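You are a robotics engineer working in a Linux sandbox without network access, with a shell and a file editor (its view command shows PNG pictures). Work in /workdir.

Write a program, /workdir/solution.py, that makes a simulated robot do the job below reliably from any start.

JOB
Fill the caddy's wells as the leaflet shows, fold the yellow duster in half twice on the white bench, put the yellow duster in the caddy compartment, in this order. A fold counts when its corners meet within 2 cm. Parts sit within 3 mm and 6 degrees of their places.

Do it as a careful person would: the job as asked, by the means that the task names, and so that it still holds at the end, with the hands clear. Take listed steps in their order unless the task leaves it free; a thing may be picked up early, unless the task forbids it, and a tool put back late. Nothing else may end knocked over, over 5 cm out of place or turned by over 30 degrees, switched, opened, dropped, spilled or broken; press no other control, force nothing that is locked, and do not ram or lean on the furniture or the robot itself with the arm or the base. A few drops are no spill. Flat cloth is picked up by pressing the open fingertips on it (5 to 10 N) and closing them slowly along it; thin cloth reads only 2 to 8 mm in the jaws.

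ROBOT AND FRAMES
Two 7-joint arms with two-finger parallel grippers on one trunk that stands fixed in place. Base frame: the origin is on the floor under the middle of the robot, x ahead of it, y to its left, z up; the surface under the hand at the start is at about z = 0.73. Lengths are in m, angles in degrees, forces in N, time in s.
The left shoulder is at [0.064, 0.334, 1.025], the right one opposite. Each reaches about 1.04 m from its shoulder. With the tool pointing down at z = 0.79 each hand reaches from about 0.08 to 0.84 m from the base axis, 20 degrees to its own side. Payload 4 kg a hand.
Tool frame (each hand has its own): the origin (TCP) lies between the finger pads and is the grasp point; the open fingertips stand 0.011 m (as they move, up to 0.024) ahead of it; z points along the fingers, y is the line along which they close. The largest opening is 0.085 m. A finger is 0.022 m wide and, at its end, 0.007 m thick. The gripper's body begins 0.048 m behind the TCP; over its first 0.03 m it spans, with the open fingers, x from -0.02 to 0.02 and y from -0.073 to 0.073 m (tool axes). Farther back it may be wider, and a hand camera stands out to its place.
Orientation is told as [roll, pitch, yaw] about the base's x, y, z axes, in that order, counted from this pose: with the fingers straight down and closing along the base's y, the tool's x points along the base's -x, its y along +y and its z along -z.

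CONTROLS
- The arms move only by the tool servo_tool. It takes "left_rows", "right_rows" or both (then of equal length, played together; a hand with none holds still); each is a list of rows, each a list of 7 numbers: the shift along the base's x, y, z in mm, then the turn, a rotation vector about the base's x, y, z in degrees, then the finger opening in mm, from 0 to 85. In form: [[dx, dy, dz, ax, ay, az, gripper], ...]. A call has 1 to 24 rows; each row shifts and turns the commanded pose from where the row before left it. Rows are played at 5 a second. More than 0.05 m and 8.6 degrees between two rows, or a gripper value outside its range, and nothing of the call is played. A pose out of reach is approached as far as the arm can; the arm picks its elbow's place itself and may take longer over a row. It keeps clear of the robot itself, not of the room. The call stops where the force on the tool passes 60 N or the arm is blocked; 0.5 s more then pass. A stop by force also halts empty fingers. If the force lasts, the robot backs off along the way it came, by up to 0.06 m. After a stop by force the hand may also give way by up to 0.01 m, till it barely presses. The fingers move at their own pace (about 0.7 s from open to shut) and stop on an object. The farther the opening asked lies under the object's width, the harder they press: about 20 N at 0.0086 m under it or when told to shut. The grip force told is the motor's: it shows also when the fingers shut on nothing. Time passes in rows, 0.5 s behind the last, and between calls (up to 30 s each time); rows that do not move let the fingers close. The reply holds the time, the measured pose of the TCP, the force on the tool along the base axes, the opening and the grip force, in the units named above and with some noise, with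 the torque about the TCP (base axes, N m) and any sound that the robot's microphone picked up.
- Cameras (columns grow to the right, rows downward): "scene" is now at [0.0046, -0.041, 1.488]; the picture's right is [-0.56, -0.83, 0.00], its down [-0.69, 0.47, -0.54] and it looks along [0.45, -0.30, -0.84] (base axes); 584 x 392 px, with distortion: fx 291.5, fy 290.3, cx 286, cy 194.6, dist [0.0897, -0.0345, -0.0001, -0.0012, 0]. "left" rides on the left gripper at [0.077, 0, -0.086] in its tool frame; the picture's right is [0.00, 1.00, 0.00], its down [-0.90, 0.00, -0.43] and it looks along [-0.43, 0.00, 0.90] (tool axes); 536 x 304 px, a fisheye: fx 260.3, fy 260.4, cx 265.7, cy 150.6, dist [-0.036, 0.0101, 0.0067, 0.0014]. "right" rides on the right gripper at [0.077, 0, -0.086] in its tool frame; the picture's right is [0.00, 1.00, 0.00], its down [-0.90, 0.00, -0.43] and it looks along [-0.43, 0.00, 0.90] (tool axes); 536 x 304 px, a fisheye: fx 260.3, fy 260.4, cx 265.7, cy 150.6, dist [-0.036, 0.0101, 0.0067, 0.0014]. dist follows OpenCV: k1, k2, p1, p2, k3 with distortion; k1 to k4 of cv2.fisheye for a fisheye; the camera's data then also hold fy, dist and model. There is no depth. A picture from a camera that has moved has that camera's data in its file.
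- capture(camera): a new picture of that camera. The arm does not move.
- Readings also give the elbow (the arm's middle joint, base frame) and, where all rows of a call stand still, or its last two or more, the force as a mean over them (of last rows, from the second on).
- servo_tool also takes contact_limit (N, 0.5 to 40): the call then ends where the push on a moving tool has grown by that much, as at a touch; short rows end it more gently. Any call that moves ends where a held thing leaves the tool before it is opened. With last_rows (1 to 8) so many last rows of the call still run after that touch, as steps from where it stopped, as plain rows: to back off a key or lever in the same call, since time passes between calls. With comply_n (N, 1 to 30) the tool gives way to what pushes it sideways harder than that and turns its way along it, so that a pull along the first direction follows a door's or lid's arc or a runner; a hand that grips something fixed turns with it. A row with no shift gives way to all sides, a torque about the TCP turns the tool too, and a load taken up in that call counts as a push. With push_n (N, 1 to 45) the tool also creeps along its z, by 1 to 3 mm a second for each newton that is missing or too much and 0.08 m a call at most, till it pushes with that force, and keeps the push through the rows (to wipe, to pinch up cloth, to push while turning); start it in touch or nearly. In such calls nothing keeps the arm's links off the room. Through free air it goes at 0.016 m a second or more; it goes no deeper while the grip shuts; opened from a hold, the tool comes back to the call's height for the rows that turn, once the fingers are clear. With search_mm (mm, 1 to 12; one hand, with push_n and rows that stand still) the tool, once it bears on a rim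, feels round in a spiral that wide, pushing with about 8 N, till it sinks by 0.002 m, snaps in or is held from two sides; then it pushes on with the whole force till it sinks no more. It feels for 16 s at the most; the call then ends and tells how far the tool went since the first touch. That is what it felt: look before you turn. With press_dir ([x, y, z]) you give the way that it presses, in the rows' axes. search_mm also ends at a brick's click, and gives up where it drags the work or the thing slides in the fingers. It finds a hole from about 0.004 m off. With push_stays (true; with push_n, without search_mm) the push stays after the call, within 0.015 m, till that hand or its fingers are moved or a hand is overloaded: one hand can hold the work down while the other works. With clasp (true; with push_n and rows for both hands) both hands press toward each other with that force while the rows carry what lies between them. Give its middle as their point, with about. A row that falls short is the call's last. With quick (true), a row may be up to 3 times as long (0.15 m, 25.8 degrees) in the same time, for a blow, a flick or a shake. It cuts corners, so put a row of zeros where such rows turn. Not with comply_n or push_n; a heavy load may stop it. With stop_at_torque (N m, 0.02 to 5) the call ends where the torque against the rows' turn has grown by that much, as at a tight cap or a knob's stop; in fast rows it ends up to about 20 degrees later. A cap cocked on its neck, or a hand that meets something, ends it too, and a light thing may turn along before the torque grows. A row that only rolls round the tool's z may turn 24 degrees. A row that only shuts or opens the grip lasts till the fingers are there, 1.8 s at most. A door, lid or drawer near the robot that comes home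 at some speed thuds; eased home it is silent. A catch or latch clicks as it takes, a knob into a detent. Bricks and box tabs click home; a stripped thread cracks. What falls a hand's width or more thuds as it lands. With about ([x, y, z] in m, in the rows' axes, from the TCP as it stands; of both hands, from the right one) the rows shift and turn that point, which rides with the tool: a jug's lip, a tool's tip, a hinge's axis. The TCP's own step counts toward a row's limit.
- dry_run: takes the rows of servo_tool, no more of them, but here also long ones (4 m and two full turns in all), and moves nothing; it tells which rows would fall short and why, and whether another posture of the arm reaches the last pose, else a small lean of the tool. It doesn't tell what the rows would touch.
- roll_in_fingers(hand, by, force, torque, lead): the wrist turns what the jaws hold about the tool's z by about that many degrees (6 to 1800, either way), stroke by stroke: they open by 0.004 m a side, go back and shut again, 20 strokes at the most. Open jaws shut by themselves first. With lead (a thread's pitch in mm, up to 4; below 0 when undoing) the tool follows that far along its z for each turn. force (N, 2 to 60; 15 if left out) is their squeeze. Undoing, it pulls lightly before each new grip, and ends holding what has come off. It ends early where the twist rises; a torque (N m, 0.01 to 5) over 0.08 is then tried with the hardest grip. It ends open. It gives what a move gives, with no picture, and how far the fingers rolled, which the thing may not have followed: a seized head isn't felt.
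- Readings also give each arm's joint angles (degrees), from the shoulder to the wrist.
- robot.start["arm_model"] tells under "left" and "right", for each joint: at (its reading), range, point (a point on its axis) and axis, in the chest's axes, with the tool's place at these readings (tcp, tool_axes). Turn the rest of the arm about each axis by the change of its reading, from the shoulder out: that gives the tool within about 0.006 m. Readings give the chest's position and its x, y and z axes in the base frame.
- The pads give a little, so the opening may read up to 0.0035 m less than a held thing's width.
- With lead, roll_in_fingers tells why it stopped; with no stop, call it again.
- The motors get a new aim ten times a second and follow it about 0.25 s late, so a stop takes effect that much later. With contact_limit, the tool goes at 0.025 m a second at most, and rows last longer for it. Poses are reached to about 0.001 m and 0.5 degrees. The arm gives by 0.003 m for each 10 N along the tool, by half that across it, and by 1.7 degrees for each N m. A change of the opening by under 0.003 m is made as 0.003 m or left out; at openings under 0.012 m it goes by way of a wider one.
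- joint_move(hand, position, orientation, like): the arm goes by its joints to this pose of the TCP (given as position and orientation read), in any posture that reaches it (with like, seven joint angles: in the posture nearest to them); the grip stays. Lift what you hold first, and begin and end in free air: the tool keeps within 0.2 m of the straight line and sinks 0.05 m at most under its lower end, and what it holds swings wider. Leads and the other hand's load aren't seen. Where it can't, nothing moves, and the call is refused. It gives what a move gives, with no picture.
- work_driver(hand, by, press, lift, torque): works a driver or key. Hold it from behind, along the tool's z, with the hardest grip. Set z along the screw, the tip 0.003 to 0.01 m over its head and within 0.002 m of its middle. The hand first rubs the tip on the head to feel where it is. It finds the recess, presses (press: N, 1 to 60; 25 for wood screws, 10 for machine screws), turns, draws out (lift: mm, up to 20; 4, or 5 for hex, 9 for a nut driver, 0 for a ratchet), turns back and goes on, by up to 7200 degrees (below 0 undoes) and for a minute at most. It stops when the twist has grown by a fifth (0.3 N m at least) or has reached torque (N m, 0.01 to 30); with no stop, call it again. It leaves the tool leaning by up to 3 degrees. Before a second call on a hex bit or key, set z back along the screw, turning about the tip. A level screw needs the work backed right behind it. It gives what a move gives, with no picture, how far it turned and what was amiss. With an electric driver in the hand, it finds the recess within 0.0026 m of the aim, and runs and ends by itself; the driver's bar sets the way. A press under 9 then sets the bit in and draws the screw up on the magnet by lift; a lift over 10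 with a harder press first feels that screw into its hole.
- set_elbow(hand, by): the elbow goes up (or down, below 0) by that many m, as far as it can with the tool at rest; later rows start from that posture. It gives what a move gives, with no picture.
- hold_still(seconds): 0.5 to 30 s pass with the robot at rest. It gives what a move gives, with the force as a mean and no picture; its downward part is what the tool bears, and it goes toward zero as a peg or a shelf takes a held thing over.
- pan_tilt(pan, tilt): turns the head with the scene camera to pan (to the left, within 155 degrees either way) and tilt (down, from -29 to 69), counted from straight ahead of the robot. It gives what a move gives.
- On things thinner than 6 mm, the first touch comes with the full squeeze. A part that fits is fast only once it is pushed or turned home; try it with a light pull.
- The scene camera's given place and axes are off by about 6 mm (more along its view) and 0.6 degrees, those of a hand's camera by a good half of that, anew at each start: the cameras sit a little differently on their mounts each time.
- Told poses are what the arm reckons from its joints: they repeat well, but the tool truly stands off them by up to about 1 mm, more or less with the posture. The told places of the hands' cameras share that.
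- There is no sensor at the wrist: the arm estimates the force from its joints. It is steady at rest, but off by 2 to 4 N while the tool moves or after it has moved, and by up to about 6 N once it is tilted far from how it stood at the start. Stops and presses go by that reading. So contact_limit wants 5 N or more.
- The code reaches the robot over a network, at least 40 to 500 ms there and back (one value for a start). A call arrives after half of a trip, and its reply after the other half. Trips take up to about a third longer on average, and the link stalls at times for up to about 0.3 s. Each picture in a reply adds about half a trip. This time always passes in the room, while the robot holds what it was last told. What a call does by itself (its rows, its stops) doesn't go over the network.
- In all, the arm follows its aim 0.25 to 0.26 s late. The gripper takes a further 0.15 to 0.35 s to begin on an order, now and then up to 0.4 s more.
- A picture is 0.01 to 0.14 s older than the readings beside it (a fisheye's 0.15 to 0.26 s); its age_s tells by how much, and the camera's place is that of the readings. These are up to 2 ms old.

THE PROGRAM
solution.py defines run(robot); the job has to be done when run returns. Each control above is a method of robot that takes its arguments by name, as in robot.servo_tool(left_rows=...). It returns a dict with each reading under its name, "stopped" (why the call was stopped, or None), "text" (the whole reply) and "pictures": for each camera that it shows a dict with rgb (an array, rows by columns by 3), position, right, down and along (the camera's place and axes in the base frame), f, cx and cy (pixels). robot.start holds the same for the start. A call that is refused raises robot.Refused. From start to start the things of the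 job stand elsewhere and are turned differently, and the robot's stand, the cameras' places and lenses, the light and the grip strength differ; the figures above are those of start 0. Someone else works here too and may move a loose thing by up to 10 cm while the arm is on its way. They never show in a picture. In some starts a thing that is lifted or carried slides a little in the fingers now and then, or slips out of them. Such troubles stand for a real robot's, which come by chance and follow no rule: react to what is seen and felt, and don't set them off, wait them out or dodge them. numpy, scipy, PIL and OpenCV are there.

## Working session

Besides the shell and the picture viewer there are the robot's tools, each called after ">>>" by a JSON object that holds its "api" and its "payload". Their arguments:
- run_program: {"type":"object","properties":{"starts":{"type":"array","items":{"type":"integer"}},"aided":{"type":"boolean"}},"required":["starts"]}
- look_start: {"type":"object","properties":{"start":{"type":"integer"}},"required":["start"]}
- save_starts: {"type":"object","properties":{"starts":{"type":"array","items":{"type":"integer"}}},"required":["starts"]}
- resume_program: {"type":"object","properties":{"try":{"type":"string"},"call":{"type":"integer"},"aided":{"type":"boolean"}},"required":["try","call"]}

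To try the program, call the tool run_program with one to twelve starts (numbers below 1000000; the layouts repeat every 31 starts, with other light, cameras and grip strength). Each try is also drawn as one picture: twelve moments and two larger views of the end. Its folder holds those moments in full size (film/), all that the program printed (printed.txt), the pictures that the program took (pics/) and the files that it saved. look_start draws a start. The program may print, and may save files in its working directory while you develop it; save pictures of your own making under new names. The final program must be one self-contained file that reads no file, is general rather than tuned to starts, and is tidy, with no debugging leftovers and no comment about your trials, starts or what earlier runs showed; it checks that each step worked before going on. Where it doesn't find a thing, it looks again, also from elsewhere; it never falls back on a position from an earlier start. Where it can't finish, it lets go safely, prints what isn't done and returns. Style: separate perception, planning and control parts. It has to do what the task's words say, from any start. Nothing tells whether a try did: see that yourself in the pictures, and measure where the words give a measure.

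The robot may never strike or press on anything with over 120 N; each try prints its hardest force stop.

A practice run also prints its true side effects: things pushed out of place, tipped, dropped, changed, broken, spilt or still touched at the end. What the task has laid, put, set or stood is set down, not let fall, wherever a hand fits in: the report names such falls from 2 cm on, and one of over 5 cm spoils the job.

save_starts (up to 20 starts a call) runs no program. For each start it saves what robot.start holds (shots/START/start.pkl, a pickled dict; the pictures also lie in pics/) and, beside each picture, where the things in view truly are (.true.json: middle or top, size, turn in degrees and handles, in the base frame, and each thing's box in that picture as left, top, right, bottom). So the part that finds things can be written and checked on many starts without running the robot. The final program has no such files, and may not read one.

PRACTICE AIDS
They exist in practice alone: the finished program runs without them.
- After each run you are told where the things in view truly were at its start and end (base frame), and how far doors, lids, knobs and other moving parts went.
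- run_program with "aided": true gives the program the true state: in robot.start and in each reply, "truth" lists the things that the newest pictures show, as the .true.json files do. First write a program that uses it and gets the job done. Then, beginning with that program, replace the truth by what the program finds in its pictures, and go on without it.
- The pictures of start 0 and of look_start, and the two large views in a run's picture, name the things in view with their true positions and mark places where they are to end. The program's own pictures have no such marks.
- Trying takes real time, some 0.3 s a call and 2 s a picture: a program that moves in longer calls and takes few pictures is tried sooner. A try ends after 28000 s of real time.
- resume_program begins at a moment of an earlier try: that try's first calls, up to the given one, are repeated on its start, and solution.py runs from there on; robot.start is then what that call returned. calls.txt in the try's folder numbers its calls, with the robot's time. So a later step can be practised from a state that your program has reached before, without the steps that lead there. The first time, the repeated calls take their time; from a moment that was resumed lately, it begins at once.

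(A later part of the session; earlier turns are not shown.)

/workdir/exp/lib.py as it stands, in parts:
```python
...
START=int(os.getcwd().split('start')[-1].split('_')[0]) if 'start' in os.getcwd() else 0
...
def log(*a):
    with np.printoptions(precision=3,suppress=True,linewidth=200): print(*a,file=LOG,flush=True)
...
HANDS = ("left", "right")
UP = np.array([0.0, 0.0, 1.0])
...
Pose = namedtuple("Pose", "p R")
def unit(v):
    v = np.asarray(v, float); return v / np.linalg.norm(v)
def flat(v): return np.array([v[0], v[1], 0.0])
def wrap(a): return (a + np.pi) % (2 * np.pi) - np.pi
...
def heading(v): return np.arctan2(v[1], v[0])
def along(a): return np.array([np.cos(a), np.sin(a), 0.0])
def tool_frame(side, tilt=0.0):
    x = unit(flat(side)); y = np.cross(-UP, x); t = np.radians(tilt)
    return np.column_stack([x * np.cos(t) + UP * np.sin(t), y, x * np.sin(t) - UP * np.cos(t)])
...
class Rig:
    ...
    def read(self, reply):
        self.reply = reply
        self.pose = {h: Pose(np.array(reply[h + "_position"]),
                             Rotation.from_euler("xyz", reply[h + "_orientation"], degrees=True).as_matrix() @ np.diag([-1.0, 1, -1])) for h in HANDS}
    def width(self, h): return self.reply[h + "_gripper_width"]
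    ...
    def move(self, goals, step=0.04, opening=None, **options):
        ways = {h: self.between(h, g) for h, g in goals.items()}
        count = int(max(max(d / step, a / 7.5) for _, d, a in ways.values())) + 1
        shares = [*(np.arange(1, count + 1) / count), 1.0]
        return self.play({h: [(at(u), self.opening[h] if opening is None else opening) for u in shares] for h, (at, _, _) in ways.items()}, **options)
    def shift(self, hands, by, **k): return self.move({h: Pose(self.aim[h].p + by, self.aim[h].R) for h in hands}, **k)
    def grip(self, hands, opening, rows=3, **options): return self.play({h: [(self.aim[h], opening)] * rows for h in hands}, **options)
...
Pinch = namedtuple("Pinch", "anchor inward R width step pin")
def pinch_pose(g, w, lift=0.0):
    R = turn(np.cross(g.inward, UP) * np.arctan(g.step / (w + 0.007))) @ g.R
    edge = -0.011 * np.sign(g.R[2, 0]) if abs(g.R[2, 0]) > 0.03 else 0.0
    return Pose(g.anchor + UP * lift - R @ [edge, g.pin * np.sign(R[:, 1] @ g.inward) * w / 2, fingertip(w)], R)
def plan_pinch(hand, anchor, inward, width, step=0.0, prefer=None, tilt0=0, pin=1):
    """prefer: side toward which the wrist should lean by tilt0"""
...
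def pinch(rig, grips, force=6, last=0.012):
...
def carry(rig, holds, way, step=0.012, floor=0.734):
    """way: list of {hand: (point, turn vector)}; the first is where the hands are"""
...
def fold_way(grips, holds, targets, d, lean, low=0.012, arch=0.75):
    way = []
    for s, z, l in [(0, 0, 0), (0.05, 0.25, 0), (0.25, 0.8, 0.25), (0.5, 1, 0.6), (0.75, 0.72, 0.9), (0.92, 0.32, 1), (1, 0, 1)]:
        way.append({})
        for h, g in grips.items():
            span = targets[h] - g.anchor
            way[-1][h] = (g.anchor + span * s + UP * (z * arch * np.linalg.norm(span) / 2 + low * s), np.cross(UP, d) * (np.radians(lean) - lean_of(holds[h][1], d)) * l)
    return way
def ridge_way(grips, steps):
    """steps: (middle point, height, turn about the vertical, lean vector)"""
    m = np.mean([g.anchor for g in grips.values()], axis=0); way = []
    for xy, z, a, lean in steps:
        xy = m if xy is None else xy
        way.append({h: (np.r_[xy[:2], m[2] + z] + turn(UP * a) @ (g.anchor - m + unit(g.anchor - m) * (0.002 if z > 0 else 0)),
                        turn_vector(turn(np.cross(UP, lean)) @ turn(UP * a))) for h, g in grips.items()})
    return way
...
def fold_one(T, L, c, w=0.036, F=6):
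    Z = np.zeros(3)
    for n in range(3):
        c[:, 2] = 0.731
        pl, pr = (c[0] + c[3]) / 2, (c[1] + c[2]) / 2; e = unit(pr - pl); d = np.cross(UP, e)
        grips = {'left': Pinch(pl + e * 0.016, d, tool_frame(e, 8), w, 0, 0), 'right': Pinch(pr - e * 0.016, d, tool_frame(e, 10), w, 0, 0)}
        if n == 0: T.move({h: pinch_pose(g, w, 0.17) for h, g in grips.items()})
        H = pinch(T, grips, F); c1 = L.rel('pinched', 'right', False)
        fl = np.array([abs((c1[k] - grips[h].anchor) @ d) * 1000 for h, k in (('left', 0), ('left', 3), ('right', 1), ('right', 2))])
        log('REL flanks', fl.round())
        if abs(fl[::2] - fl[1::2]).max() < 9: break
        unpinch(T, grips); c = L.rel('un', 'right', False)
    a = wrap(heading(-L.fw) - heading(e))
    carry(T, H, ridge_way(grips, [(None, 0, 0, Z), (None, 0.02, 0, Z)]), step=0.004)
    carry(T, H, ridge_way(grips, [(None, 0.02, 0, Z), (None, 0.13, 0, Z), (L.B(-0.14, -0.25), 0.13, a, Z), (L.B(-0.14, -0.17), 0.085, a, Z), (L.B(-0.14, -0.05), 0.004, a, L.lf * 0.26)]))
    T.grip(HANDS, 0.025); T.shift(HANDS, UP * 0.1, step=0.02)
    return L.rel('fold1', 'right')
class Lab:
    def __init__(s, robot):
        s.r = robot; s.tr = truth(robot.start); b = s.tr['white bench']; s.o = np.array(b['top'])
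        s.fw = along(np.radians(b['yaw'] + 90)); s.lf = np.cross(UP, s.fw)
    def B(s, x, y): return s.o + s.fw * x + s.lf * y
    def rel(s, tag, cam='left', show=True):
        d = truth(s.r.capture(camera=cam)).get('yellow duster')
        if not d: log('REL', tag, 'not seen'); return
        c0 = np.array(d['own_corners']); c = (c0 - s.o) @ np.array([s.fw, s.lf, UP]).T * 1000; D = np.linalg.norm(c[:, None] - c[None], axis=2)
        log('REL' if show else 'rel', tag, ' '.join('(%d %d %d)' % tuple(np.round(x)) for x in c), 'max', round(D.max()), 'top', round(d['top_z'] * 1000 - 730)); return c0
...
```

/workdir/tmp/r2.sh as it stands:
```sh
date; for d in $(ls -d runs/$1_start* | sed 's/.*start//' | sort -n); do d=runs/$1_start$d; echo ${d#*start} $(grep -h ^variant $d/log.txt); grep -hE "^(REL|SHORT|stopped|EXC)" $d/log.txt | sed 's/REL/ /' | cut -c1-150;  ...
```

```bash
cd /workdir
cat > exp/e16.py <<'E'
def run2(robot):
    T=Rig(robot); L=Lab(robot); c=np.array(L.tr['yellow duster']['own_corners']); Z=np.zeros(3)
    i=START//31
    two,G,ins,lean,F=[(0,0.034,0.06,30,8),(0,0.034,0.05,0,12),(0,0.049,0.06,45,8),(1,0.034,0,30,8),(1,0.034,0,0,12),(0,0.036,0.07,45,12)][i%6]
    log('variant',two,G,ins,lean,F)
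    c=fold_one(T,L,c)
    far,near=(c[0]+c[3])/2,(c[1]+c[2])/2; far[2]=near[2]=0.732; d=unit(near-far); e=np.cross(UP,d); e*=np.sign(e@-L.lf); K=far-e*0.119+d*0.003; w=G+0.014
    if two:
        grips={'left':Pinch(K+e*0.014+d*G,d,tool_frame(e,25),w,0.002,1),'right':Pinch(K+e*0.107+d*G,d,tool_frame(e,-10),w,0.002,1)}
        T.move({h:Pose(pinch_pose(g,w,0.11).p+e*(0.03 if h=='right' else -0.03),g.R) for h,g in grips.items()})
    else:
        grips={'left':plan_pinch('left',K+e*ins+d*G,d,w,0.002)}
        eye=L.B(-0.13,-0.36)+UP*0.09; T.move({'right':Pose(eye,tool_frame(-L.lf,-15)),'left':pinch_pose(grips['left'],w,0.10)})
    hands=list(grips); m=np.mean([g.anchor for g in grips.values()],0)
    H=pinch(T,grips,F); L.rel('pinched2','left'); robot.capture(camera='right'); log('REL w',[(round(T.width(h)*1000,1),round(T.reply[h+'_gripper_force'])) for h in hands])
    span=(near-m)@d-G; tg={h:g.anchor+d*span for h,g in grips.items()}
    way=fold_way(grips,H,tg,d,lean,low=0.012,arch=0.9)
    carry(T,H,way[:5]); c1=L.rel('over','left'); robot.capture(camera='right')
    sh=flat((c1[1]+c1[2])/2-near); way=[way[4]]+[{h:(p+sh,r) for h,(p,r) in x.items()} for x in way[5:]]
    carry(T,H,way,step=0.008); L.rel('down2','left'); robot.capture(camera='right')
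    T.grip(hands,0.02); L.rel('open','left'); robot.capture(camera='right')
    T.shift(hands,d*0.035+UP*0.012,step=0.008); T.shift(hands,UP*0.08,step=0.02); c=L.rel('fold2','left'); robot.capture(camera='right')
E
cat exp/lib.py exp/e16.py > solution.py; python3 -c "import ast;ast.parse(open('solution.py').read())"
```

```text
(no output)
```

>>> {"api": "run_program", "payload": {"starts": [8,39,70,101,132,163], "aided": true}}

```text
start 8: the program ran to its end; ended at 84 s after 54 calls; force stops 0; side effects: none; picture: runs/019_start8/film.png
truly, at the start (base frame, m): wooden caddy middle [0.442, 0.046, 0.752], turned -43.0 degrees; green wax pot middle [0.493, 0.245, 0.761], turned 19.0 degrees; orange polish bottle middle [0.665, 0.098, 0.777], turned -71.0 degrees; blue polish bottle middle [0.572, 0.162, 0.777], turned 158.0 degrees; white swab tube middle [0.482, 0.335, 0.764], turned 97.0 degrees; red buffing brush middle [0.431, 0.304, 0.766], turned -33.0 degrees; yellow duster middle [0.684, -0.133, 0.73], its own corners [[0.501, -0.131, 0.731], [0.674, -0.31, 0.731], [0.857, -0.137, 0.731], [0.684, 0.041, 0.731]], 100% lying open; white bench top [0.653, 0.049, 0.73], turned -45.0 degrees; caddy compartment top [0.424, 0.027, 0.745], turned -43.0 degrees; polishing project board middle [0.471, 0.077, 0.734], turned -43.0 degrees; polishing kit leaflet middle [0.766, 0.204, 0.863], turned -45.0 degrees
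truly, at the end (base frame, m): wooden caddy middle [0.442, 0.046, 0.752], turned -43.0 degrees; green wax pot middle [0.493, 0.245, 0.761], turned 19.0 degrees; orange polish bottle middle [0.665, 0.098, 0.777], turned -71.0 degrees; blue polish bottle middle [0.572, 0.162, 0.777], turned 158.0 degrees; white swab tube middle [0.482, 0.335, 0.764], turned 97.0 degrees; yellow duster middle [0.594, -0.15, 0.734], its own corners [[0.636, -0.202, 0.748], [0.577, -0.25, 0.731], [0.575, -0.252, 0.732], [0.611, -0.206, 0.739]], 34% lying open; white bench top [0.653, 0.049, 0.73], turned -45.0 degrees; caddy compartment top [0.424, 0.027, 0.745], turned -43.0 degrees; polishing project board middle [0.471, 0.077, 0.734], turned -43.0 degrees; primer can middle [1.021, -0.007, 0.809], turned -60.0 degrees; polishing kit leaflet middle [0.766, 0.204, 0.863], turned -45.0 degrees; silicone tub middle [1.134, -0.149, 0.78], turned -31.0 degrees

start 39: the program ran to its end; ended at 89 s after 54 calls; force stops 0; side effects: none; picture: runs/019_start39/film.png
truly, at the start (base frame, m): wooden caddy middle [0.442, 0.046, 0.752], turned -43.0 degrees; green wax pot middle [0.493, 0.245, 0.761], turned 19.0 degrees; orange polish bottle middle [0.665, 0.098, 0.777], turned -71.0 degrees; blue polish bottle middle [0.572, 0.162, 0.777], turned 158.0 degrees; white swab tube middle [0.482, 0.335, 0.764], turned 97.0 degrees; red buffing brush middle [0.431, 0.304, 0.766], turned -33.0 degrees; yellow duster middle [0.684, -0.133, 0.73], its own corners [[0.501, -0.131, 0.731], [0.674, -0.31, 0.731], [0.857, -0.137, 0.731], [0.684, 0.041, 0.731]], 100% lying open; white bench top [0.653, 0.049, 0.73], turned -45.0 degrees; caddy compartment top [0.424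, 0.027, 0.745], turned -43.0 degrees; polishing kit leaflet middle [0.766, 0.204, 0.863], turned -45.0 degrees; polishing project board middle [0.471, 0.077, 0.734], turned -43.0 degrees; door lever middle [0.503, 0.66, 1.021], turned to -0.0 degrees (shut 0.0, open 40.0)
truly, at the end (base frame, m): wooden caddy middle [0.442, 0.046, 0.752], turned -43.0 degrees; green wax pot middle [0.493, 0.245, 0.761], turned 19.0 degrees; orange polish bottle middle [0.665, 0.098, 0.777], turned -71.0 degrees; blue polish bottle middle [0.572, 0.162, 0.777], turned 158.0 degrees; white swab tube middle [0.482, 0.335, 0.764], turned 97.0 degrees; red buffing brush middle [0.431, 0.304, 0.766], turned -33.0 degrees; yellow duster middle [0.584, -0.169, 0.734], its own corners [[0.68, -0.19, 0.731], [0.576, -0.257, 0.731], [0.57, -0.268, 0.731], [0.592, -0.252, 0.733]], 37% lying open; white bench top [0.653, 0.049, 0.73], turned -45.0 degrees; caddy compartment top [0.424, 0.027, 0.745], turned -43.0 degrees; polishing project board middle [0.471, 0.077, 0.734], turned -43.0 degrees; primer can middle [1.021, -0.007, 0.809], turned -60.0 degrees; silicone tub middle [1.134, -0.149, 0.78], turned -31.0 degrees
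truly, parts that move: door lever turns from 0 (shut) to 40 (open) degrees: -0 at the start, -0 to -0 on the way, -0 at the end

start 70: the program ran to its end; ended at 86 s after 45 calls; force stops 0; side effects: duster is still touched; picture: runs/019_start70/film.png
truly, at the start (base frame, m): wooden caddy middle [0.442, 0.046, 0.752], turned -43.0 degrees; green wax pot middle [0.493, 0.245, 0.761], turned 19.0 degrees; orange polish bottle middle [0.665, 0.098, 0.777], turned -71.0 degrees; blue polish bottle middle [0.572, 0.162, 0.777], turned 158.0 degrees; white swab tube middle [0.482, 0.335, 0.764], turned 97.0 degrees; red buffing brush middle [0.431, 0.304, 0.766], turned -33.0 degrees; yellow duster middle [0.684, -0.133, 0.73], its own corners [[0.501, -0.131, 0.731], [0.674, -0.31, 0.731], [0.857, -0.137, 0.731], [0.684, 0.041, 0.731]], 100% lying open; white bench top [0.653, 0.049, 0.73], turned -45.0 degrees; caddy compartment top [0.424, 0.027, 0.745], turned -43.0 degrees; polishing kit leaflet middle [0.766, 0.204, 0.863], turned -45.0 degrees; polishing project board middle [0.471, 0.077, 0.734], turned -43.0 degrees; door lever middle [0.503, 0.66, 1.021], turned to -0.0 degrees (shut 0.0, open 40.0)
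truly, at the end (base frame, m): wooden caddy middle [0.442, 0.046, 0.752], turned -43.0 degrees; orange polish bottle middle [0.665, 0.098, 0.777], turned -71.0 degrees; blue polish bottle middle [0.572, 0.162, 0.777], turned 158.0 degrees; yellow duster middle [0.596, -0.145, 0.755], its own corners [[0.666, -0.14, 0.812], [0.568, -0.254, 0.731], [0.571, -0.255, 0.731], [0.661, -0.131, 0.815]], 34% lying open; white bench top [0.653, 0.049, 0.73], turned -45.0 degrees; caddy compartment top [0.424, 0.027, 0.745], turned -43.0 degrees; polishing project board middle [0.471, 0.077, 0.734], turned -43.0 degrees; polishing kit leaflet middle [0.766, 0.204, 0.863], turned -45.0 degrees; primer can middle [1.021, -0.007, 0.809], turned -60.0 degrees; silicone tub middle [1.134, -0.149, 0.78], turned -31.0 degrees
truly, parts that move: door lever turns from 0 (shut) to 40 (open) degrees: -0 at the start, -0 to -0 on the way, -0 at the end

start 101: the program ran to its end; ended at 107 s after 57 calls; force stops 0; side effects: none; picture: runs/019_start101/film.png
truly, at the start (base frame, m): wooden caddy middle [0.442, 0.046, 0.752], turned -43.0 degrees; green wax pot middle [0.493, 0.245, 0.761], turned 19.0 degrees; orange polish bottle middle [0.665, 0.098, 0.777], turned -71.0 degrees; blue polish bottle middle [0.572, 0.162, 0.777], turned 158.0 degrees; white swab tube middle [0.482, 0.335, 0.764], turned 97.0 degrees; red buffing brush middle [0.431, 0.304, 0.766], turned -33.0 degrees; yellow duster middle [0.684, -0.133, 0.73], its own corners [[0.501, -0.131, 0.731], [0.674, -0.31, 0.731], [0.857, -0.137, 0.731], [0.684, 0.041, 0.731]], 100% lying open; white bench top [0.653, 0.049, 0.73], turned -45.0 degrees; caddy compartment top [0.424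, 0.027, 0.745], turned -43.0 degrees; polishing project board middle [0.471, 0.077, 0.734], turned -43.0 degrees; polishing kit leaflet middle [0.766, 0.204, 0.863], turned -45.0 degrees; door lever middle [0.503, 0.66, 1.021], turned to -0.0 degrees (shut 0.0, open 40.0)
truly, at the end (base frame, m): wooden caddy middle [0.442, 0.046, 0.752], turned -43.0 degrees; green wax pot middle [0.493, 0.245, 0.761], turned 19.0 degrees; orange polish bottle middle [0.665, 0.098, 0.777], turned -71.0 degrees; blue polish bottle middle [0.572, 0.162, 0.777], turned 158.0 degrees; white swab tube middle [0.482, 0.335, 0.764], turned 97.0 degrees; red buffing brush middle [0.431, 0.304, 0.766], turned -33.0 degrees; yellow duster middle [0.581, -0.171, 0.734], its own corners [[0.604, -0.247, 0.733], [0.577, -0.259, 0.731], [0.576, -0.261, 0.732], [0.588, -0.243, 0.733]], 31% lying open; white bench top [0.653, 0.049, 0.73], turned -45.0 degrees; caddy compartment top [0.424, 0.027, 0.745], turned -43.0 degrees; polishing project board middle [0.471, 0.077, 0.734], turned -43.0 degrees
truly, parts that move: door lever turns from 0 (shut) to 40 (open) degrees: -0 at the start, -0 to -0 on the way, -0 at the end

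start 132: the program ran to its end; ended at 101 s after 56 calls; force stops 0; side effects: none; picture: runs/019_start132/film.png
truly, at the start (base frame, m): wooden caddy middle [0.442, 0.046, 0.752], turned -43.0 degrees; green wax pot middle [0.493, 0.245, 0.761], turned 19.0 degrees; orange polish bottle middle [0.665, 0.098, 0.777], turned -71.0 degrees; blue polish bottle middle [0.572, 0.162, 0.777], turned 158.0 degrees; white swab tube middle [0.482, 0.335, 0.764], turned 97.0 degrees; red buffing brush middle [0.431, 0.304, 0.766], turned -33.0 degrees; yellow duster middle [0.684, -0.133, 0.73], its own corners [[0.501, -0.131, 0.731], [0.674, -0.31, 0.731], [0.857, -0.137, 0.731], [0.684, 0.041, 0.731]], 100% lying open; white bench top [0.653, 0.049, 0.73], turned -45.0 degrees; caddy compartment top [0.424, 0.027, 0.745], turned -43.0 degrees; polishing project board middle [0.471, 0.077, 0.734], turned -43.0 degrees; polishing kit leaflet middle [0.766, 0.204, 0.863], turned -45.0 degrees; door lever middle [0.502, 0.66, 1.021], turned to -0.0 degrees (shut 0.0, open 40.0)
truly, at the end (base frame, m): wooden caddy middle [0.442, 0.046, 0.752], turned -43.0 degrees; green wax pot middle [0.493, 0.245, 0.761], turned 19.0 degrees; orange polish bottle middle [0.665, 0.098, 0.777], turned -71.0 degrees; blue polish bottle middle [0.572, 0.162, 0.777], turned 158.0 degrees; white swab tube middle [0.482, 0.335, 0.764], turned 97.0 degrees; red buffing brush middle [0.431, 0.304, 0.766], turned -33.0 degrees; yellow duster middle [0.573, -0.166, 0.734], its own corners [[0.61, -0.225, 0.733], [0.584, -0.259, 0.731], [0.584, -0.261, 0.732], [0.598, -0.231, 0.733]], 31% lying open; white bench top [0.653, 0.049, 0.73], turned -45.0 degrees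; caddy compartment top [0.424, 0.027, 0.745], turned -43.0 degrees; polishing project board middle [0.471, 0.077, 0.734], turned -43.0 degrees
truly, parts that move: door lever turns from 0 (shut) to 40 (open) degrees: -0 at the start, -0 to -0 on the way, -0 at the end

start 163: the program ran to its end; ended at 82 s after 43 calls; force stops 0; side effects: duster is still touched; picture: runs/019_start163/film.png
truly, at the start (base frame, m): wooden caddy middle [0.442, 0.046, 0.752], turned -43.0 degrees; green wax pot middle [0.493, 0.245, 0.761], turned 19.0 degrees; orange polish bottle middle [0.665, 0.098, 0.777], turned -71.0 degrees; blue polish bottle middle [0.572, 0.162, 0.777], turned 158.0 degrees; white swab tube middle [0.482, 0.335, 0.764], turned 97.0 degrees; red buffing brush middle [0.431, 0.304, 0.766], turned -33.0 degrees; yellow duster middle [0.684, -0.133, 0.73], its own corners [[0.501, -0.131, 0.731], [0.674, -0.31, 0.731], [0.857, -0.137, 0.731], [0.684, 0.041, 0.731]], 100% lying open; white bench top [0.653, 0.049, 0.73], turned -45.0 degrees; caddy compartment top [0.424, 0.027, 0.745], turned -43.0 degrees; polishing kit leaflet middle [0.766, 0.204, 0.863], turned -45.0 degrees; polishing project board middle [0.471, 0.077, 0.734], turned -43.0 degrees; door lever middle [0.503, 0.66, 1.021], turned to -0.0 degrees (shut 0.0, open 40.0)
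truly, at the end (base frame, m): wooden caddy middle [0.442, 0.046, 0.752], turned -43.0 degrees; orange polish bottle middle [0.665, 0.098, 0.777], turned -71.0 degrees; blue polish bottle middle [0.572, 0.162, 0.777], turned 158.0 degrees; yellow duster middle [0.597, -0.146, 0.756], its own corners [[0.662, -0.162, 0.81], [0.571, -0.253, 0.731], [0.57, -0.255, 0.732], [0.662, -0.154, 0.816]], 34% lying open; caddy compartment top [0.424, 0.027, 0.745], turned -43.0 degrees; polishing project board middle [0.471, 0.077, 0.734], turned -43.0 degrees; polishing kit leaflet middle [0.766, 0.204, 0.863], turned -45.0 degrees; primer can middle [1.021, -0.007, 0.809], turned -60.0 degrees; silicone tub middle [1.134, -0.149, 0.78], turned -31.0 degrees
truly, parts that move: door lever turns from 0 (shut) to 40 (open) degrees: -0 at the start, -0 to -0 on the way, -0 at the end
```

```bash
cd /workdir; bash tmp/r2.sh 019
```

```text
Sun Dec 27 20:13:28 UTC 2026
8 variant 0 0.034 0.06 30 8
  flanks [111. 104. 108. 110.]
  fold1 (-13 -159 1) (-263 -158 1) (-267 -158 2) (-21 -153 2) max 254 top 14
SHORT right t 51.4 p [ 0.746 -0.267  0.826] err [-69.635  30.682   5.5  ] w 0.0252 gf 0.1 f [0.7, 0.1, -0.7] tq [-0.04, 0.14, -0.06] q [  3  80   9   
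SHORT left t 51.4 p [ 0.699 -0.039  0.851] err [-7.351  6.498 -3.506] w 0.0252 gf 0.2 f [0.0, 2.2, 1.8] tq [-0.14, 0.06, -0.05] q [ 21  66 -24  36  17
stopped fell short
  pinched2 (-37 -154 1) (-262 -157 1) (-265 -158 2) (-38 -150 2) max 228 top 19
  w [(3.6, 28)]
SHORT left t 75.9 p [ 0.604 -0.148  0.829] err [16.926 17.989  7.157] w 0.0036 gf 27.5 f [-0.1, -0.2, 1.6] tq [0.28, 0.3, 0.02] q [ 49  64  -5  45  29
stopped fell short
  over (-153 -157 74) (-265 -158 1) (-269 -158 2) (-151 -149 78) max 141 top 109
SHORT left t 78.0 p [ 0.604 -0.148  0.829] err [50.502 51.619 62.356] w 0.0036 gf 27.7 f [0.1, -0.3, 1.5] tq [0.29, 0.32, 0.03] q [ 49  64  -5  45  29
stopped fell short
  down2 (-153 -157 74) (-265 -158 1) (-269 -158 2) (-151 -149 78) max 141 top 109
  open (-190 -165 18) (-265 -158 1) (-268 -158 2) (-210 -151 9) max 80 top 26
SHORT left t 82.1 p [ 0.603 -0.15   0.83 ] err [ 23.536  23.459 -11.1  ] w 0.0196 gf 0.0 f [-0.3, 0.1, 1.5] tq [0.21, 0.32, 0.02] q [ 49  64  -5  45  
stopped fell short
  fold2 (-190 -165 18) (-265 -158 1) (-268 -158 2) (-210 -151 9) max 80 top 26
39 variant 0 0.034 0.05 0 12
  flanks [108. 101. 108. 112.]
  fold1 (-1 -124 1) (-249 -157 1) (-260 -161 1) (-13 -149 1) max 261 top 25
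SHORT right t 51.0 p [ 0.747 -0.268  0.825] err [-69.035  29.282   4.6  ] w 0.0251 gf 0.0 f [0.5, 1.0, 0.8] tq [-0.14, -0.11, 0.03] q [  3  81   4   2
SHORT left t 51.0 p [ 0.686 -0.022  0.853] err [-5.119  2.205 -0.7  ] w 0.0251 gf 0.0 f [-0.3, -0.9, 0.7] tq [0.15, -0.05, 0.06] q [ 24  64 -11  35   
stopped fell short
SHORT left t 62.4 p [ 0.693 -0.024  0.754] err [6.487 4.931 3.968] w 0.0343 gf 4.0 f [3.2, 5.1, 10.2] tq [0.37, -0.03, -0.04] q [26 72 -7 35  4 68 10]
stopped fell short
stopped stopped in row 2 (left hand): the held thing left the tool; the commanded pose is now the measured one
  pinched2 (-27 -123 1) (-267 -161 1) (-279 -165 1) (-32 -146 1) max 256 top 28
  w [(5.0, 8)]
  over (-93 -165 1) (-268 -161 1) (-279 -165 1) (-153 -156 65) max 187 top 71
  down2 (-146 -182 2) (-271 -162 1) (-283 -165 1) (-254 -170 14) max 138 top 26
  open (-151 -187 1) (-271 -162 1) (-283 -165 1) (-255 -169 6) max 134 top 23
SHORT left t 87.4 p [ 0.536 -0.211  0.775] err [ 8.63  10.374 -5.24 ] w 0.0195 gf 0.1 f [1.2, -1.3, 0.0] tq [0.13, 0.33, 0.0] q [ 37  76 -52  36  52  
stopped fell short
SHORT left t 89.2 p [ 0.536 -0.211  0.775] err [  0.   0. -80.] w 0.0195 gf 0.1 f [1.3, -1.4, 0.2] tq [0.15, 0.33, 0.0] q [ 37  76 -52  36  52  76 -26
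stopped fell short
  fold2 (-150 -188 1) (-271 -162 1) (-283 -165 1) (-256 -170 3) max 135 top 23
70 variant 0 0.049 0.06 45 8
  flanks [110. 104. 108. 111.]
  fold1 (-16 -159 1) (-266 -158 1) (-269 -158 2) (-23 -154 2) max 252 top 15
SHORT right t 55.6 p [ 0.749 -0.268  0.825] err [-66.635  29.082   4.9  ] w 0.0253 gf 0.1 f [-0.6, -1.1, -1.3] tq [0.2, 0.02, -0.15] q [  3  81   9   
SHORT left t 55.6 p [ 0.694 -0.047  0.849] err [-5.971  7.291 -2.174] w 0.0253 gf 0.0 f [-0.6, 0.4, -0.9] tq [-0.07, 0.04, 0.03] q [27 64 -6 36  0 71 
stopped fell short
  pinched2 (-47 -144 4) (-268 -155 1) (-267 -158 1) (-42 -134 4) max 227 top 21
  w [(2.9, 32)]
SHORT left t 85.3 p [ 0.618 -0.135  0.821] err [30.317 31.221 13.358] w 0.0029 gf 31.3 f [0.3, 0.2, -3.0] tq [-0.02, -0.08, 0.1] q [54 65 13 45 14 64 
stopped fell short
  over (-124 -143 82) (-274 -154 1) (-273 -157 1) (-122 -133 85) max 176 top 105
EXC t) for h, t in part.items()}, **options)) |               ~~~~~~~~~~~~~~~~~~~~~^^^^^^^^^^^^^^^^^^^^^^^^^^^^^^^^^^^^^^^^^^^^^^^^^^^^^^^^^^^^^^^^^^^
101 variant 1 0.034 0 30 8
  flanks [111. 104. 107. 112.]
  fold1 (-12 -161 1) (-262 -158 1) (-264 -158 2) (-18 -156 2) max 252 top 15
SHORT left t 56.1 p [0.651 0.012 0.862] err [ 1.044 -0.907 -3.356] w 0.0252 gf 0.0 f [1.1, 0.2, -0.2] tq [-0.1, 0.14, -0.1] q [ 25  44   2  81 -19  34
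SHORT right t 56.1 p [ 0.722 -0.099  0.861] err [-30.922  -9.279  -3.106] w 0.0252 gf 0.0 f [-0.3, 1.8, 0.6] tq [-0.36, -0.32, 0.2] q [ 17  77  23   3
stopped fell short
SHORT left t 59.0 p [0.661 0.001 0.834] err [-10.299   9.776  28.344] w 0.0481 gf 0.0 f [2.3, 0.1, -0.4] tq [-0.13, 0.28, -0.03] q [ 25  48   1  78 -2
SHORT right t 59.0 p [ 0.722 -0.094  0.851] err [ -9.879 -25.462  47.194] w 0.0484 gf 0.1 f [0.7, 2.0, -0.3] tq [-0.58, 0.02, 0.06] q [ 17  78  23   2
stopped fell short
SHORT left t 63.9 p [ 0.666 -0.003  0.801] err [-5.799  5.576 41.744] w 0.0481 gf 0.0 f [3.5, -0.5, 1.4] tq [-0.01, 0.52, 0.16] q [ 25  52   1  78 -22
SHORT right t 63.9 p [ 0.723 -0.087  0.819] err [ -9.279 -17.962  61.194] w 0.0484 gf 0.1 f [-0.2, 1.4, 1.2] tq [-0.45, -0.17, -0.04] q [ 18  81  33  
stopped fell short
SHORT left t 68.0 p [ 0.669 -0.006  0.78 ] err [-2.999  2.676 21.444] w 0.0481 gf 0.1 f [3.1, -0.3, -0.2] tq [-0.16, 0.47, 0.03] q [ 24  54  -1  78 -2
SHORT right t 68.0 p [ 0.723 -0.084  0.809] err [ -9.179 -15.662  52.194] w 0.0484 gf 0.1 f [1.2, 2.0, 0.6] tq [-0.43, 0.07, 0.2] q [ 18  81  33   3 -
stopped fell short
SHORT left t 72.8 p [ 0.666 -0.008  0.759] err [-3.055  2.482  2.109] w 0.0411 gf 0.0 f [1.3, -0.5, 0.2] tq [0.0, 0.19, 0.07] q [ 24  56  -1  78 -23  
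SHORT right t 72.8 p [ 0.72  -0.087  0.791] err [ -9.289 -15.4     2.024] w 0.0411 gf 0.1 f [0.8, 1.5, -0.4] tq [-0.47, 0.03, -0.02] q [ 21  79  33  1
stopped fell short
SHORT left t 75.3 p [ 0.666 -0.012  0.758] err [0.18  0.728 0.54 ] w 0.0411 gf 0.2 f [2.9, -2.0, 0.2] tq [0.08, 0.35, 0.1] q [ 23  56  -2  78 -23  25 
SHORT right t 75.3 p [ 0.721 -0.084  0.79 ] err [ -6.801 -10.303   0.69 ] w 0.0411 gf 0.1 f [1.1, 1.3, 0.3] tq [-0.45, 0.02, 0.1] q [ 18  83  36   2 -
stopped fell short
SHORT left t 84.4 p [ 0.661 -0.018  0.759] err [-0.085 -0.391  0.73 ] w 0.0164 gf 0.4 f [1.9, 1.2, 0.3] tq [-0.31, 0.19, -0.11] q [ 23  56  -2  78 -24
SHORT right t 84.4 p [ 0.717 -0.086  0.791] err [-5.554 -7.409  0.504] w 0.0192 gf 0.2 f [1.1, 1.3, 0.7] tq [-0.33, -0.03, 0.09] q [ 18  83  36   2 -4
stopped fell short
  pinched2 (-22 -158 1) (-272 -163 1) (-275 -163 2) (-28 -148 2) max 253 top 15
  w [(1.6, 35), (0.0, 26)]
  over (-101 -86 1) (-272 -164 1) (-274 -165 2) (-122 -88 51) max 190 top 82
  down2 (-141 -131 15) (-272 -164 1) (-274 -165 2) (-176 -107 30) max 138 top 32
  open (-143 -137 15) (-272 -164 1) (-274 -164 2) (-175 -107 29) max 135 top 32
  fold2 (-244 -175 3) (-272 -164 1) (-274 -165 2) (-252 -161 3) max 31 top 20
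132 variant 1 0.034 0 0 12
  flanks [109. 105. 107. 111.]
  fold1 (-14 -160 1) (-264 -158 1) (-267 -160 1) (-19 -155 2) max 253 top 15
SHORT left t 54.1 p [0.649 0.011 0.862] err [ 0.21  -1.166 -3.456] w 0.0252 gf 0.0 f [-1.2, -0.5, 1.2] tq [0.11, -0.07, 0.19] q [21 45 -6 81 -8 33 33]
SHORT right t 54.1 p [ 0.719 -0.1    0.86 ] err [-32.692  -9.476  -3.906] w 0.0252 gf 0.1 f [0.1, 1.5, -0.7] tq [-0.32, 0.14, -0.01] q [ 17  78  11   
stopped fell short
SHORT left t 56.8 p [0.659 0.    0.834] err [-10.624   9.527  28.644] w 0.0482 gf 0.2 f [-0.3, -0.8, 0.3] tq [0.15, 0.03, 0.25] q [ 21  48  -6  79 -10
SHORT right t 56.8 p [ 0.719 -0.095  0.851] err [-10.958 -25.368  46.594] w 0.0482 gf 0.1 f [0.0, 0.3, 0.0] tq [-0.17, 0.23, -0.04] q [ 17  79  12   2
stopped fell short
SHORT left t 61.0 p [ 0.664 -0.004  0.801] err [-5.824  5.527 41.344] w 0.0482 gf 0.1 f [-1.1, -1.5, 0.0] tq [0.18, -0.09, 0.26] q [ 21  52  -7  78 -1
SHORT right t 61.0 p [ 0.721 -0.087  0.819] err [ -9.858 -17.568  60.794] w 0.0482 gf 0.0 f [-0.7, 0.4, -0.4] tq [-0.17, 0.06, 0.2] q [ 18  81  21   2
stopped fell short
SHORT left t 64.9 p [ 0.667 -0.007  0.779] err [-3.124  2.627 20.944] w 0.0482 gf 0.1 f [-0.4, -0.9, 1.6] tq [0.19, 0.17, 0.13] q [ 21  54  -6  78 -11
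SHORT right t 64.9 p [ 0.721 -0.084  0.807] err [ -9.358 -14.968  50.194] w 0.0482 gf 0.1 f [-0.4, 0.2, -1.3] tq [-0.03, -0.05, -0.04] q [ 18  82  22 
stopped fell short
SHORT left t 69.5 p [ 0.664 -0.009  0.757] err [-2.889  2.444  3.909] w 0.041 gf 0.1 f [-0.5, -0.5, 0.4] tq [-0.02, -0.03, 0.09] q [ 21  57  -7  78 -1
SHORT right t 69.5 p [ 0.719 -0.087  0.779] err [ -9.379 -15.096   2.824] w 0.041 gf 0.0 f [0.5, 0.3, -0.2] tq [0.02, 0.21, -0.01] q [ 20  79  21  15 
stopped fell short
SHORT left t 72.0 p [ 0.665 -0.014  0.755] err [0.537 0.101 1.94 ] w 0.0418 gf 0.1 f [-1.1, 1.3, 3.6] tq [0.03, 0.02, 0.06] q [ 21  57  -7  78 -12  23
SHORT right t 72.0 p [ 0.72  -0.083  0.779] err [-6.302 -8.789  1.69 ] w 0.041 gf 0.0 f [0.1, 0.5, 0.5] tq [-0.27, 0.14, -0.15] q [ 18  84  22   2 -29
stopped fell short
  pinched2 (-25 -144 1) (-274 -165 1) (-276 -168 1) (-30 -136 2) max 252 top 19
  w [(2.5, 6), (0.0, 22)]
  over (-114 -103 27) (-267 -169 1) (-268 -172 1) (-124 -100 41) max 171 top 80
  down2 (-227 -156 19) (-267 -169 1) (-269 -170 2) (-236 -150 23) max 47 top 26
  open (-225 -163 3) (-267 -169 1) (-268 -170 2) (-238 -156 4) max 44 top 26
  fold2 (-224 -163 3) (-267 -169 1) (-268 -170 2) (-237 -159 3) max 44 top 21
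163 variant 0 0.036 0.07 45 12
  flanks [111. 104. 107. 111.]
  fold1 (-16 -159 1) (-266 -157 1) (-269 -156 1) (-23 -155 2) max 253 top 15
SHORT right t 56.4 p [ 0.746 -0.267  0.825] err [-69.235  30.382   5.1  ] w 0.0253 gf 0.1 f [-2.2, 1.3, 2.4] tq [-0.19, -0.18, 0.08] q [  3  81   6   
SHORT left t 56.4 p [ 0.702 -0.049  0.854] err [-8.518  6.419 -0.084] w 0.0248 gf 0.1 f [-0.9, 3.3, 0.9] tq [-0.44, -0.14, 0.0] q [26 65 -7 35  0 70 3
stopped fell short
  pinched2 (-52 -157 0) (-263 -157 1) (-267 -158 2) (-45 -151 4) max 221 top 17
  w [(3.7, 38)]
SHORT left t 81.5 p [ 0.623 -0.142  0.833] err [34.518 34.508 16.319] w 0.0037 gf 37.9 f [0.2, 3.6, 1.3] tq [-0.32, 0.08, -0.19] q [54 64 14 45 14 62 
stopped fell short
  over (-143 -156 80) (-272 -156 1) (-274 -156 2) (-137 -150 86) max 160 top 107
EXC t) for h, t in part.items()}, **options)) |               ~~~~~~~~~~~~~~~~~~~~~^^^^^^^^^^^^^^^^^^^^^^^^^^^^^^^^^^^^^^^^^^^^^^^^^^^^^^^^^^^^^^^^^^^
```

```bash
cd /workdir; python3 - <<'E'
s=open('exp/lib.py').read()
a=s.index("    a = wrap(heading(-L.fw) - heading(e))"); b=s.index('class Lab:')
s=s[:a]+'''    a = wrap(heading(-L.lf) - heading(e)); y = -0.18
    carry(T, H, ridge_way(grips, [(None, 0, 0, Z), (None, 0.02, 0, Z)]), step=0.004)
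    carry(T, H, ridge_way(grips, [(None, 0.02, 0, Z), (None, 0.10, 0, Z), (L.B(-0.335, y), 0.10, a, Z), (L.B(-0.335, y), 0.05, a, Z), (L.B(-0.26, y), 0.04, a, Z), (L.B(-0.19, y), 0.015, a, Z), (L.B(-0.155, y), 0.006, a, Z)]))
    T.grip(HANDS, 0.022); T.shift(HANDS, L.fw * 0.02 + UP * 0.004, step=0.008); T.shift(HANDS, UP * 0.1, step=0.02)
    T.move({'left': Pose(np.array([0.36, 0.42, 1.0]), tool_frame(along(-0.5)))})
    return L.rel('fold1', 'right')
'''+s[b:]
open('exp/lib.py','w').write(s)
E
cat > exp/e17.py <<'E'
def run2(robot):
    T=Rig(robot); L=Lab(robot); c=np.array(L.tr['yellow duster']['own_corners']); Z=np.zeros(3)
    i=START//31
    sg,G,ins,lean,F,low=[(1,0.034,0.06,30,8,0.012),(1,0.034,0.06,0,8,0.012),(1,0.048,0.06,30,8,0.015),(-1,0.034,0.06,15,8,0.012),(1,0.034,0.05,30,12,0.02),(-1,0.036,0.07,0,12,0.008)][i%6]
    log('variant',sg,G,ins,lean,F,low)
    c=fold_one(T,L,c); h='right'
    ends=[[1,2],[0,3]][::sg]
    far,near=c[ends[0]].mean(0),c[ends[1]].mean(0); far[2]=near[2]=0.732; d=unit(near-far); e=np.cross(UP,d); e*=np.sign(e@-L.fw); K=far-e*0.119+d*0.002; w=G+0.014
    grips={h:plan_pinch(h,K+e*ins+d*G,d,w,0.002)}
    T.move({h:pinch_pose(grips[h],w,0.10)})
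    hands=list(grips); m=np.mean([g.anchor for g in grips.values()],0)
    H=pinch(T,grips,F); L.rel('pinched2',h); log('REL w',[(round(T.width(h)*1000,1),round(T.reply[h+'_gripper_force'])) for h in hands])
    span=(near-m)@d-G; tg={h:g.anchor+d*span for h,g in grips.items()}
    way=fold_way(grips,H,tg,d,lean,low=low,arch=0.9)
    carry(T,H,way[:5]); c1=L.rel('over',h)
    sh=flat(c1[ends[1]].mean(0)-near); way=[way[4]]+[{h:(p+sh,r) for h,(p,r) in x.items()} for x in way[5:]]
    carry(T,H,way,step=0.008); L.rel('down2',h)
    T.grip(hands,0.02); L.rel('open',h)
    T.shift(hands,d*0.03+UP*0.012,step=0.008); T.shift(hands,UP*0.08,step=0.02); c=L.rel('fold2',h)
E
cat exp/lib.py exp/e17.py > solution.py; python3 -c "import ast;ast.parse(open('solution.py').read())"
cat > tmp/r2.sh <<'E'
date; for d in $(ls -d runs/$1_start* | sed 's/.*start//' | sort -n); do d=runs/$1_start$d; echo ${d#*start} $(grep -h ^variant $d/log.txt) "shorts $(grep -c ^SHORT $d/log.txt)"; grep -hE "^(REL|stopped|EXC)" $d/log.txt | uniq | sed 's/REL/ /' | cut -c1-${2:-110}; done
E
```

```text
(no output)
```

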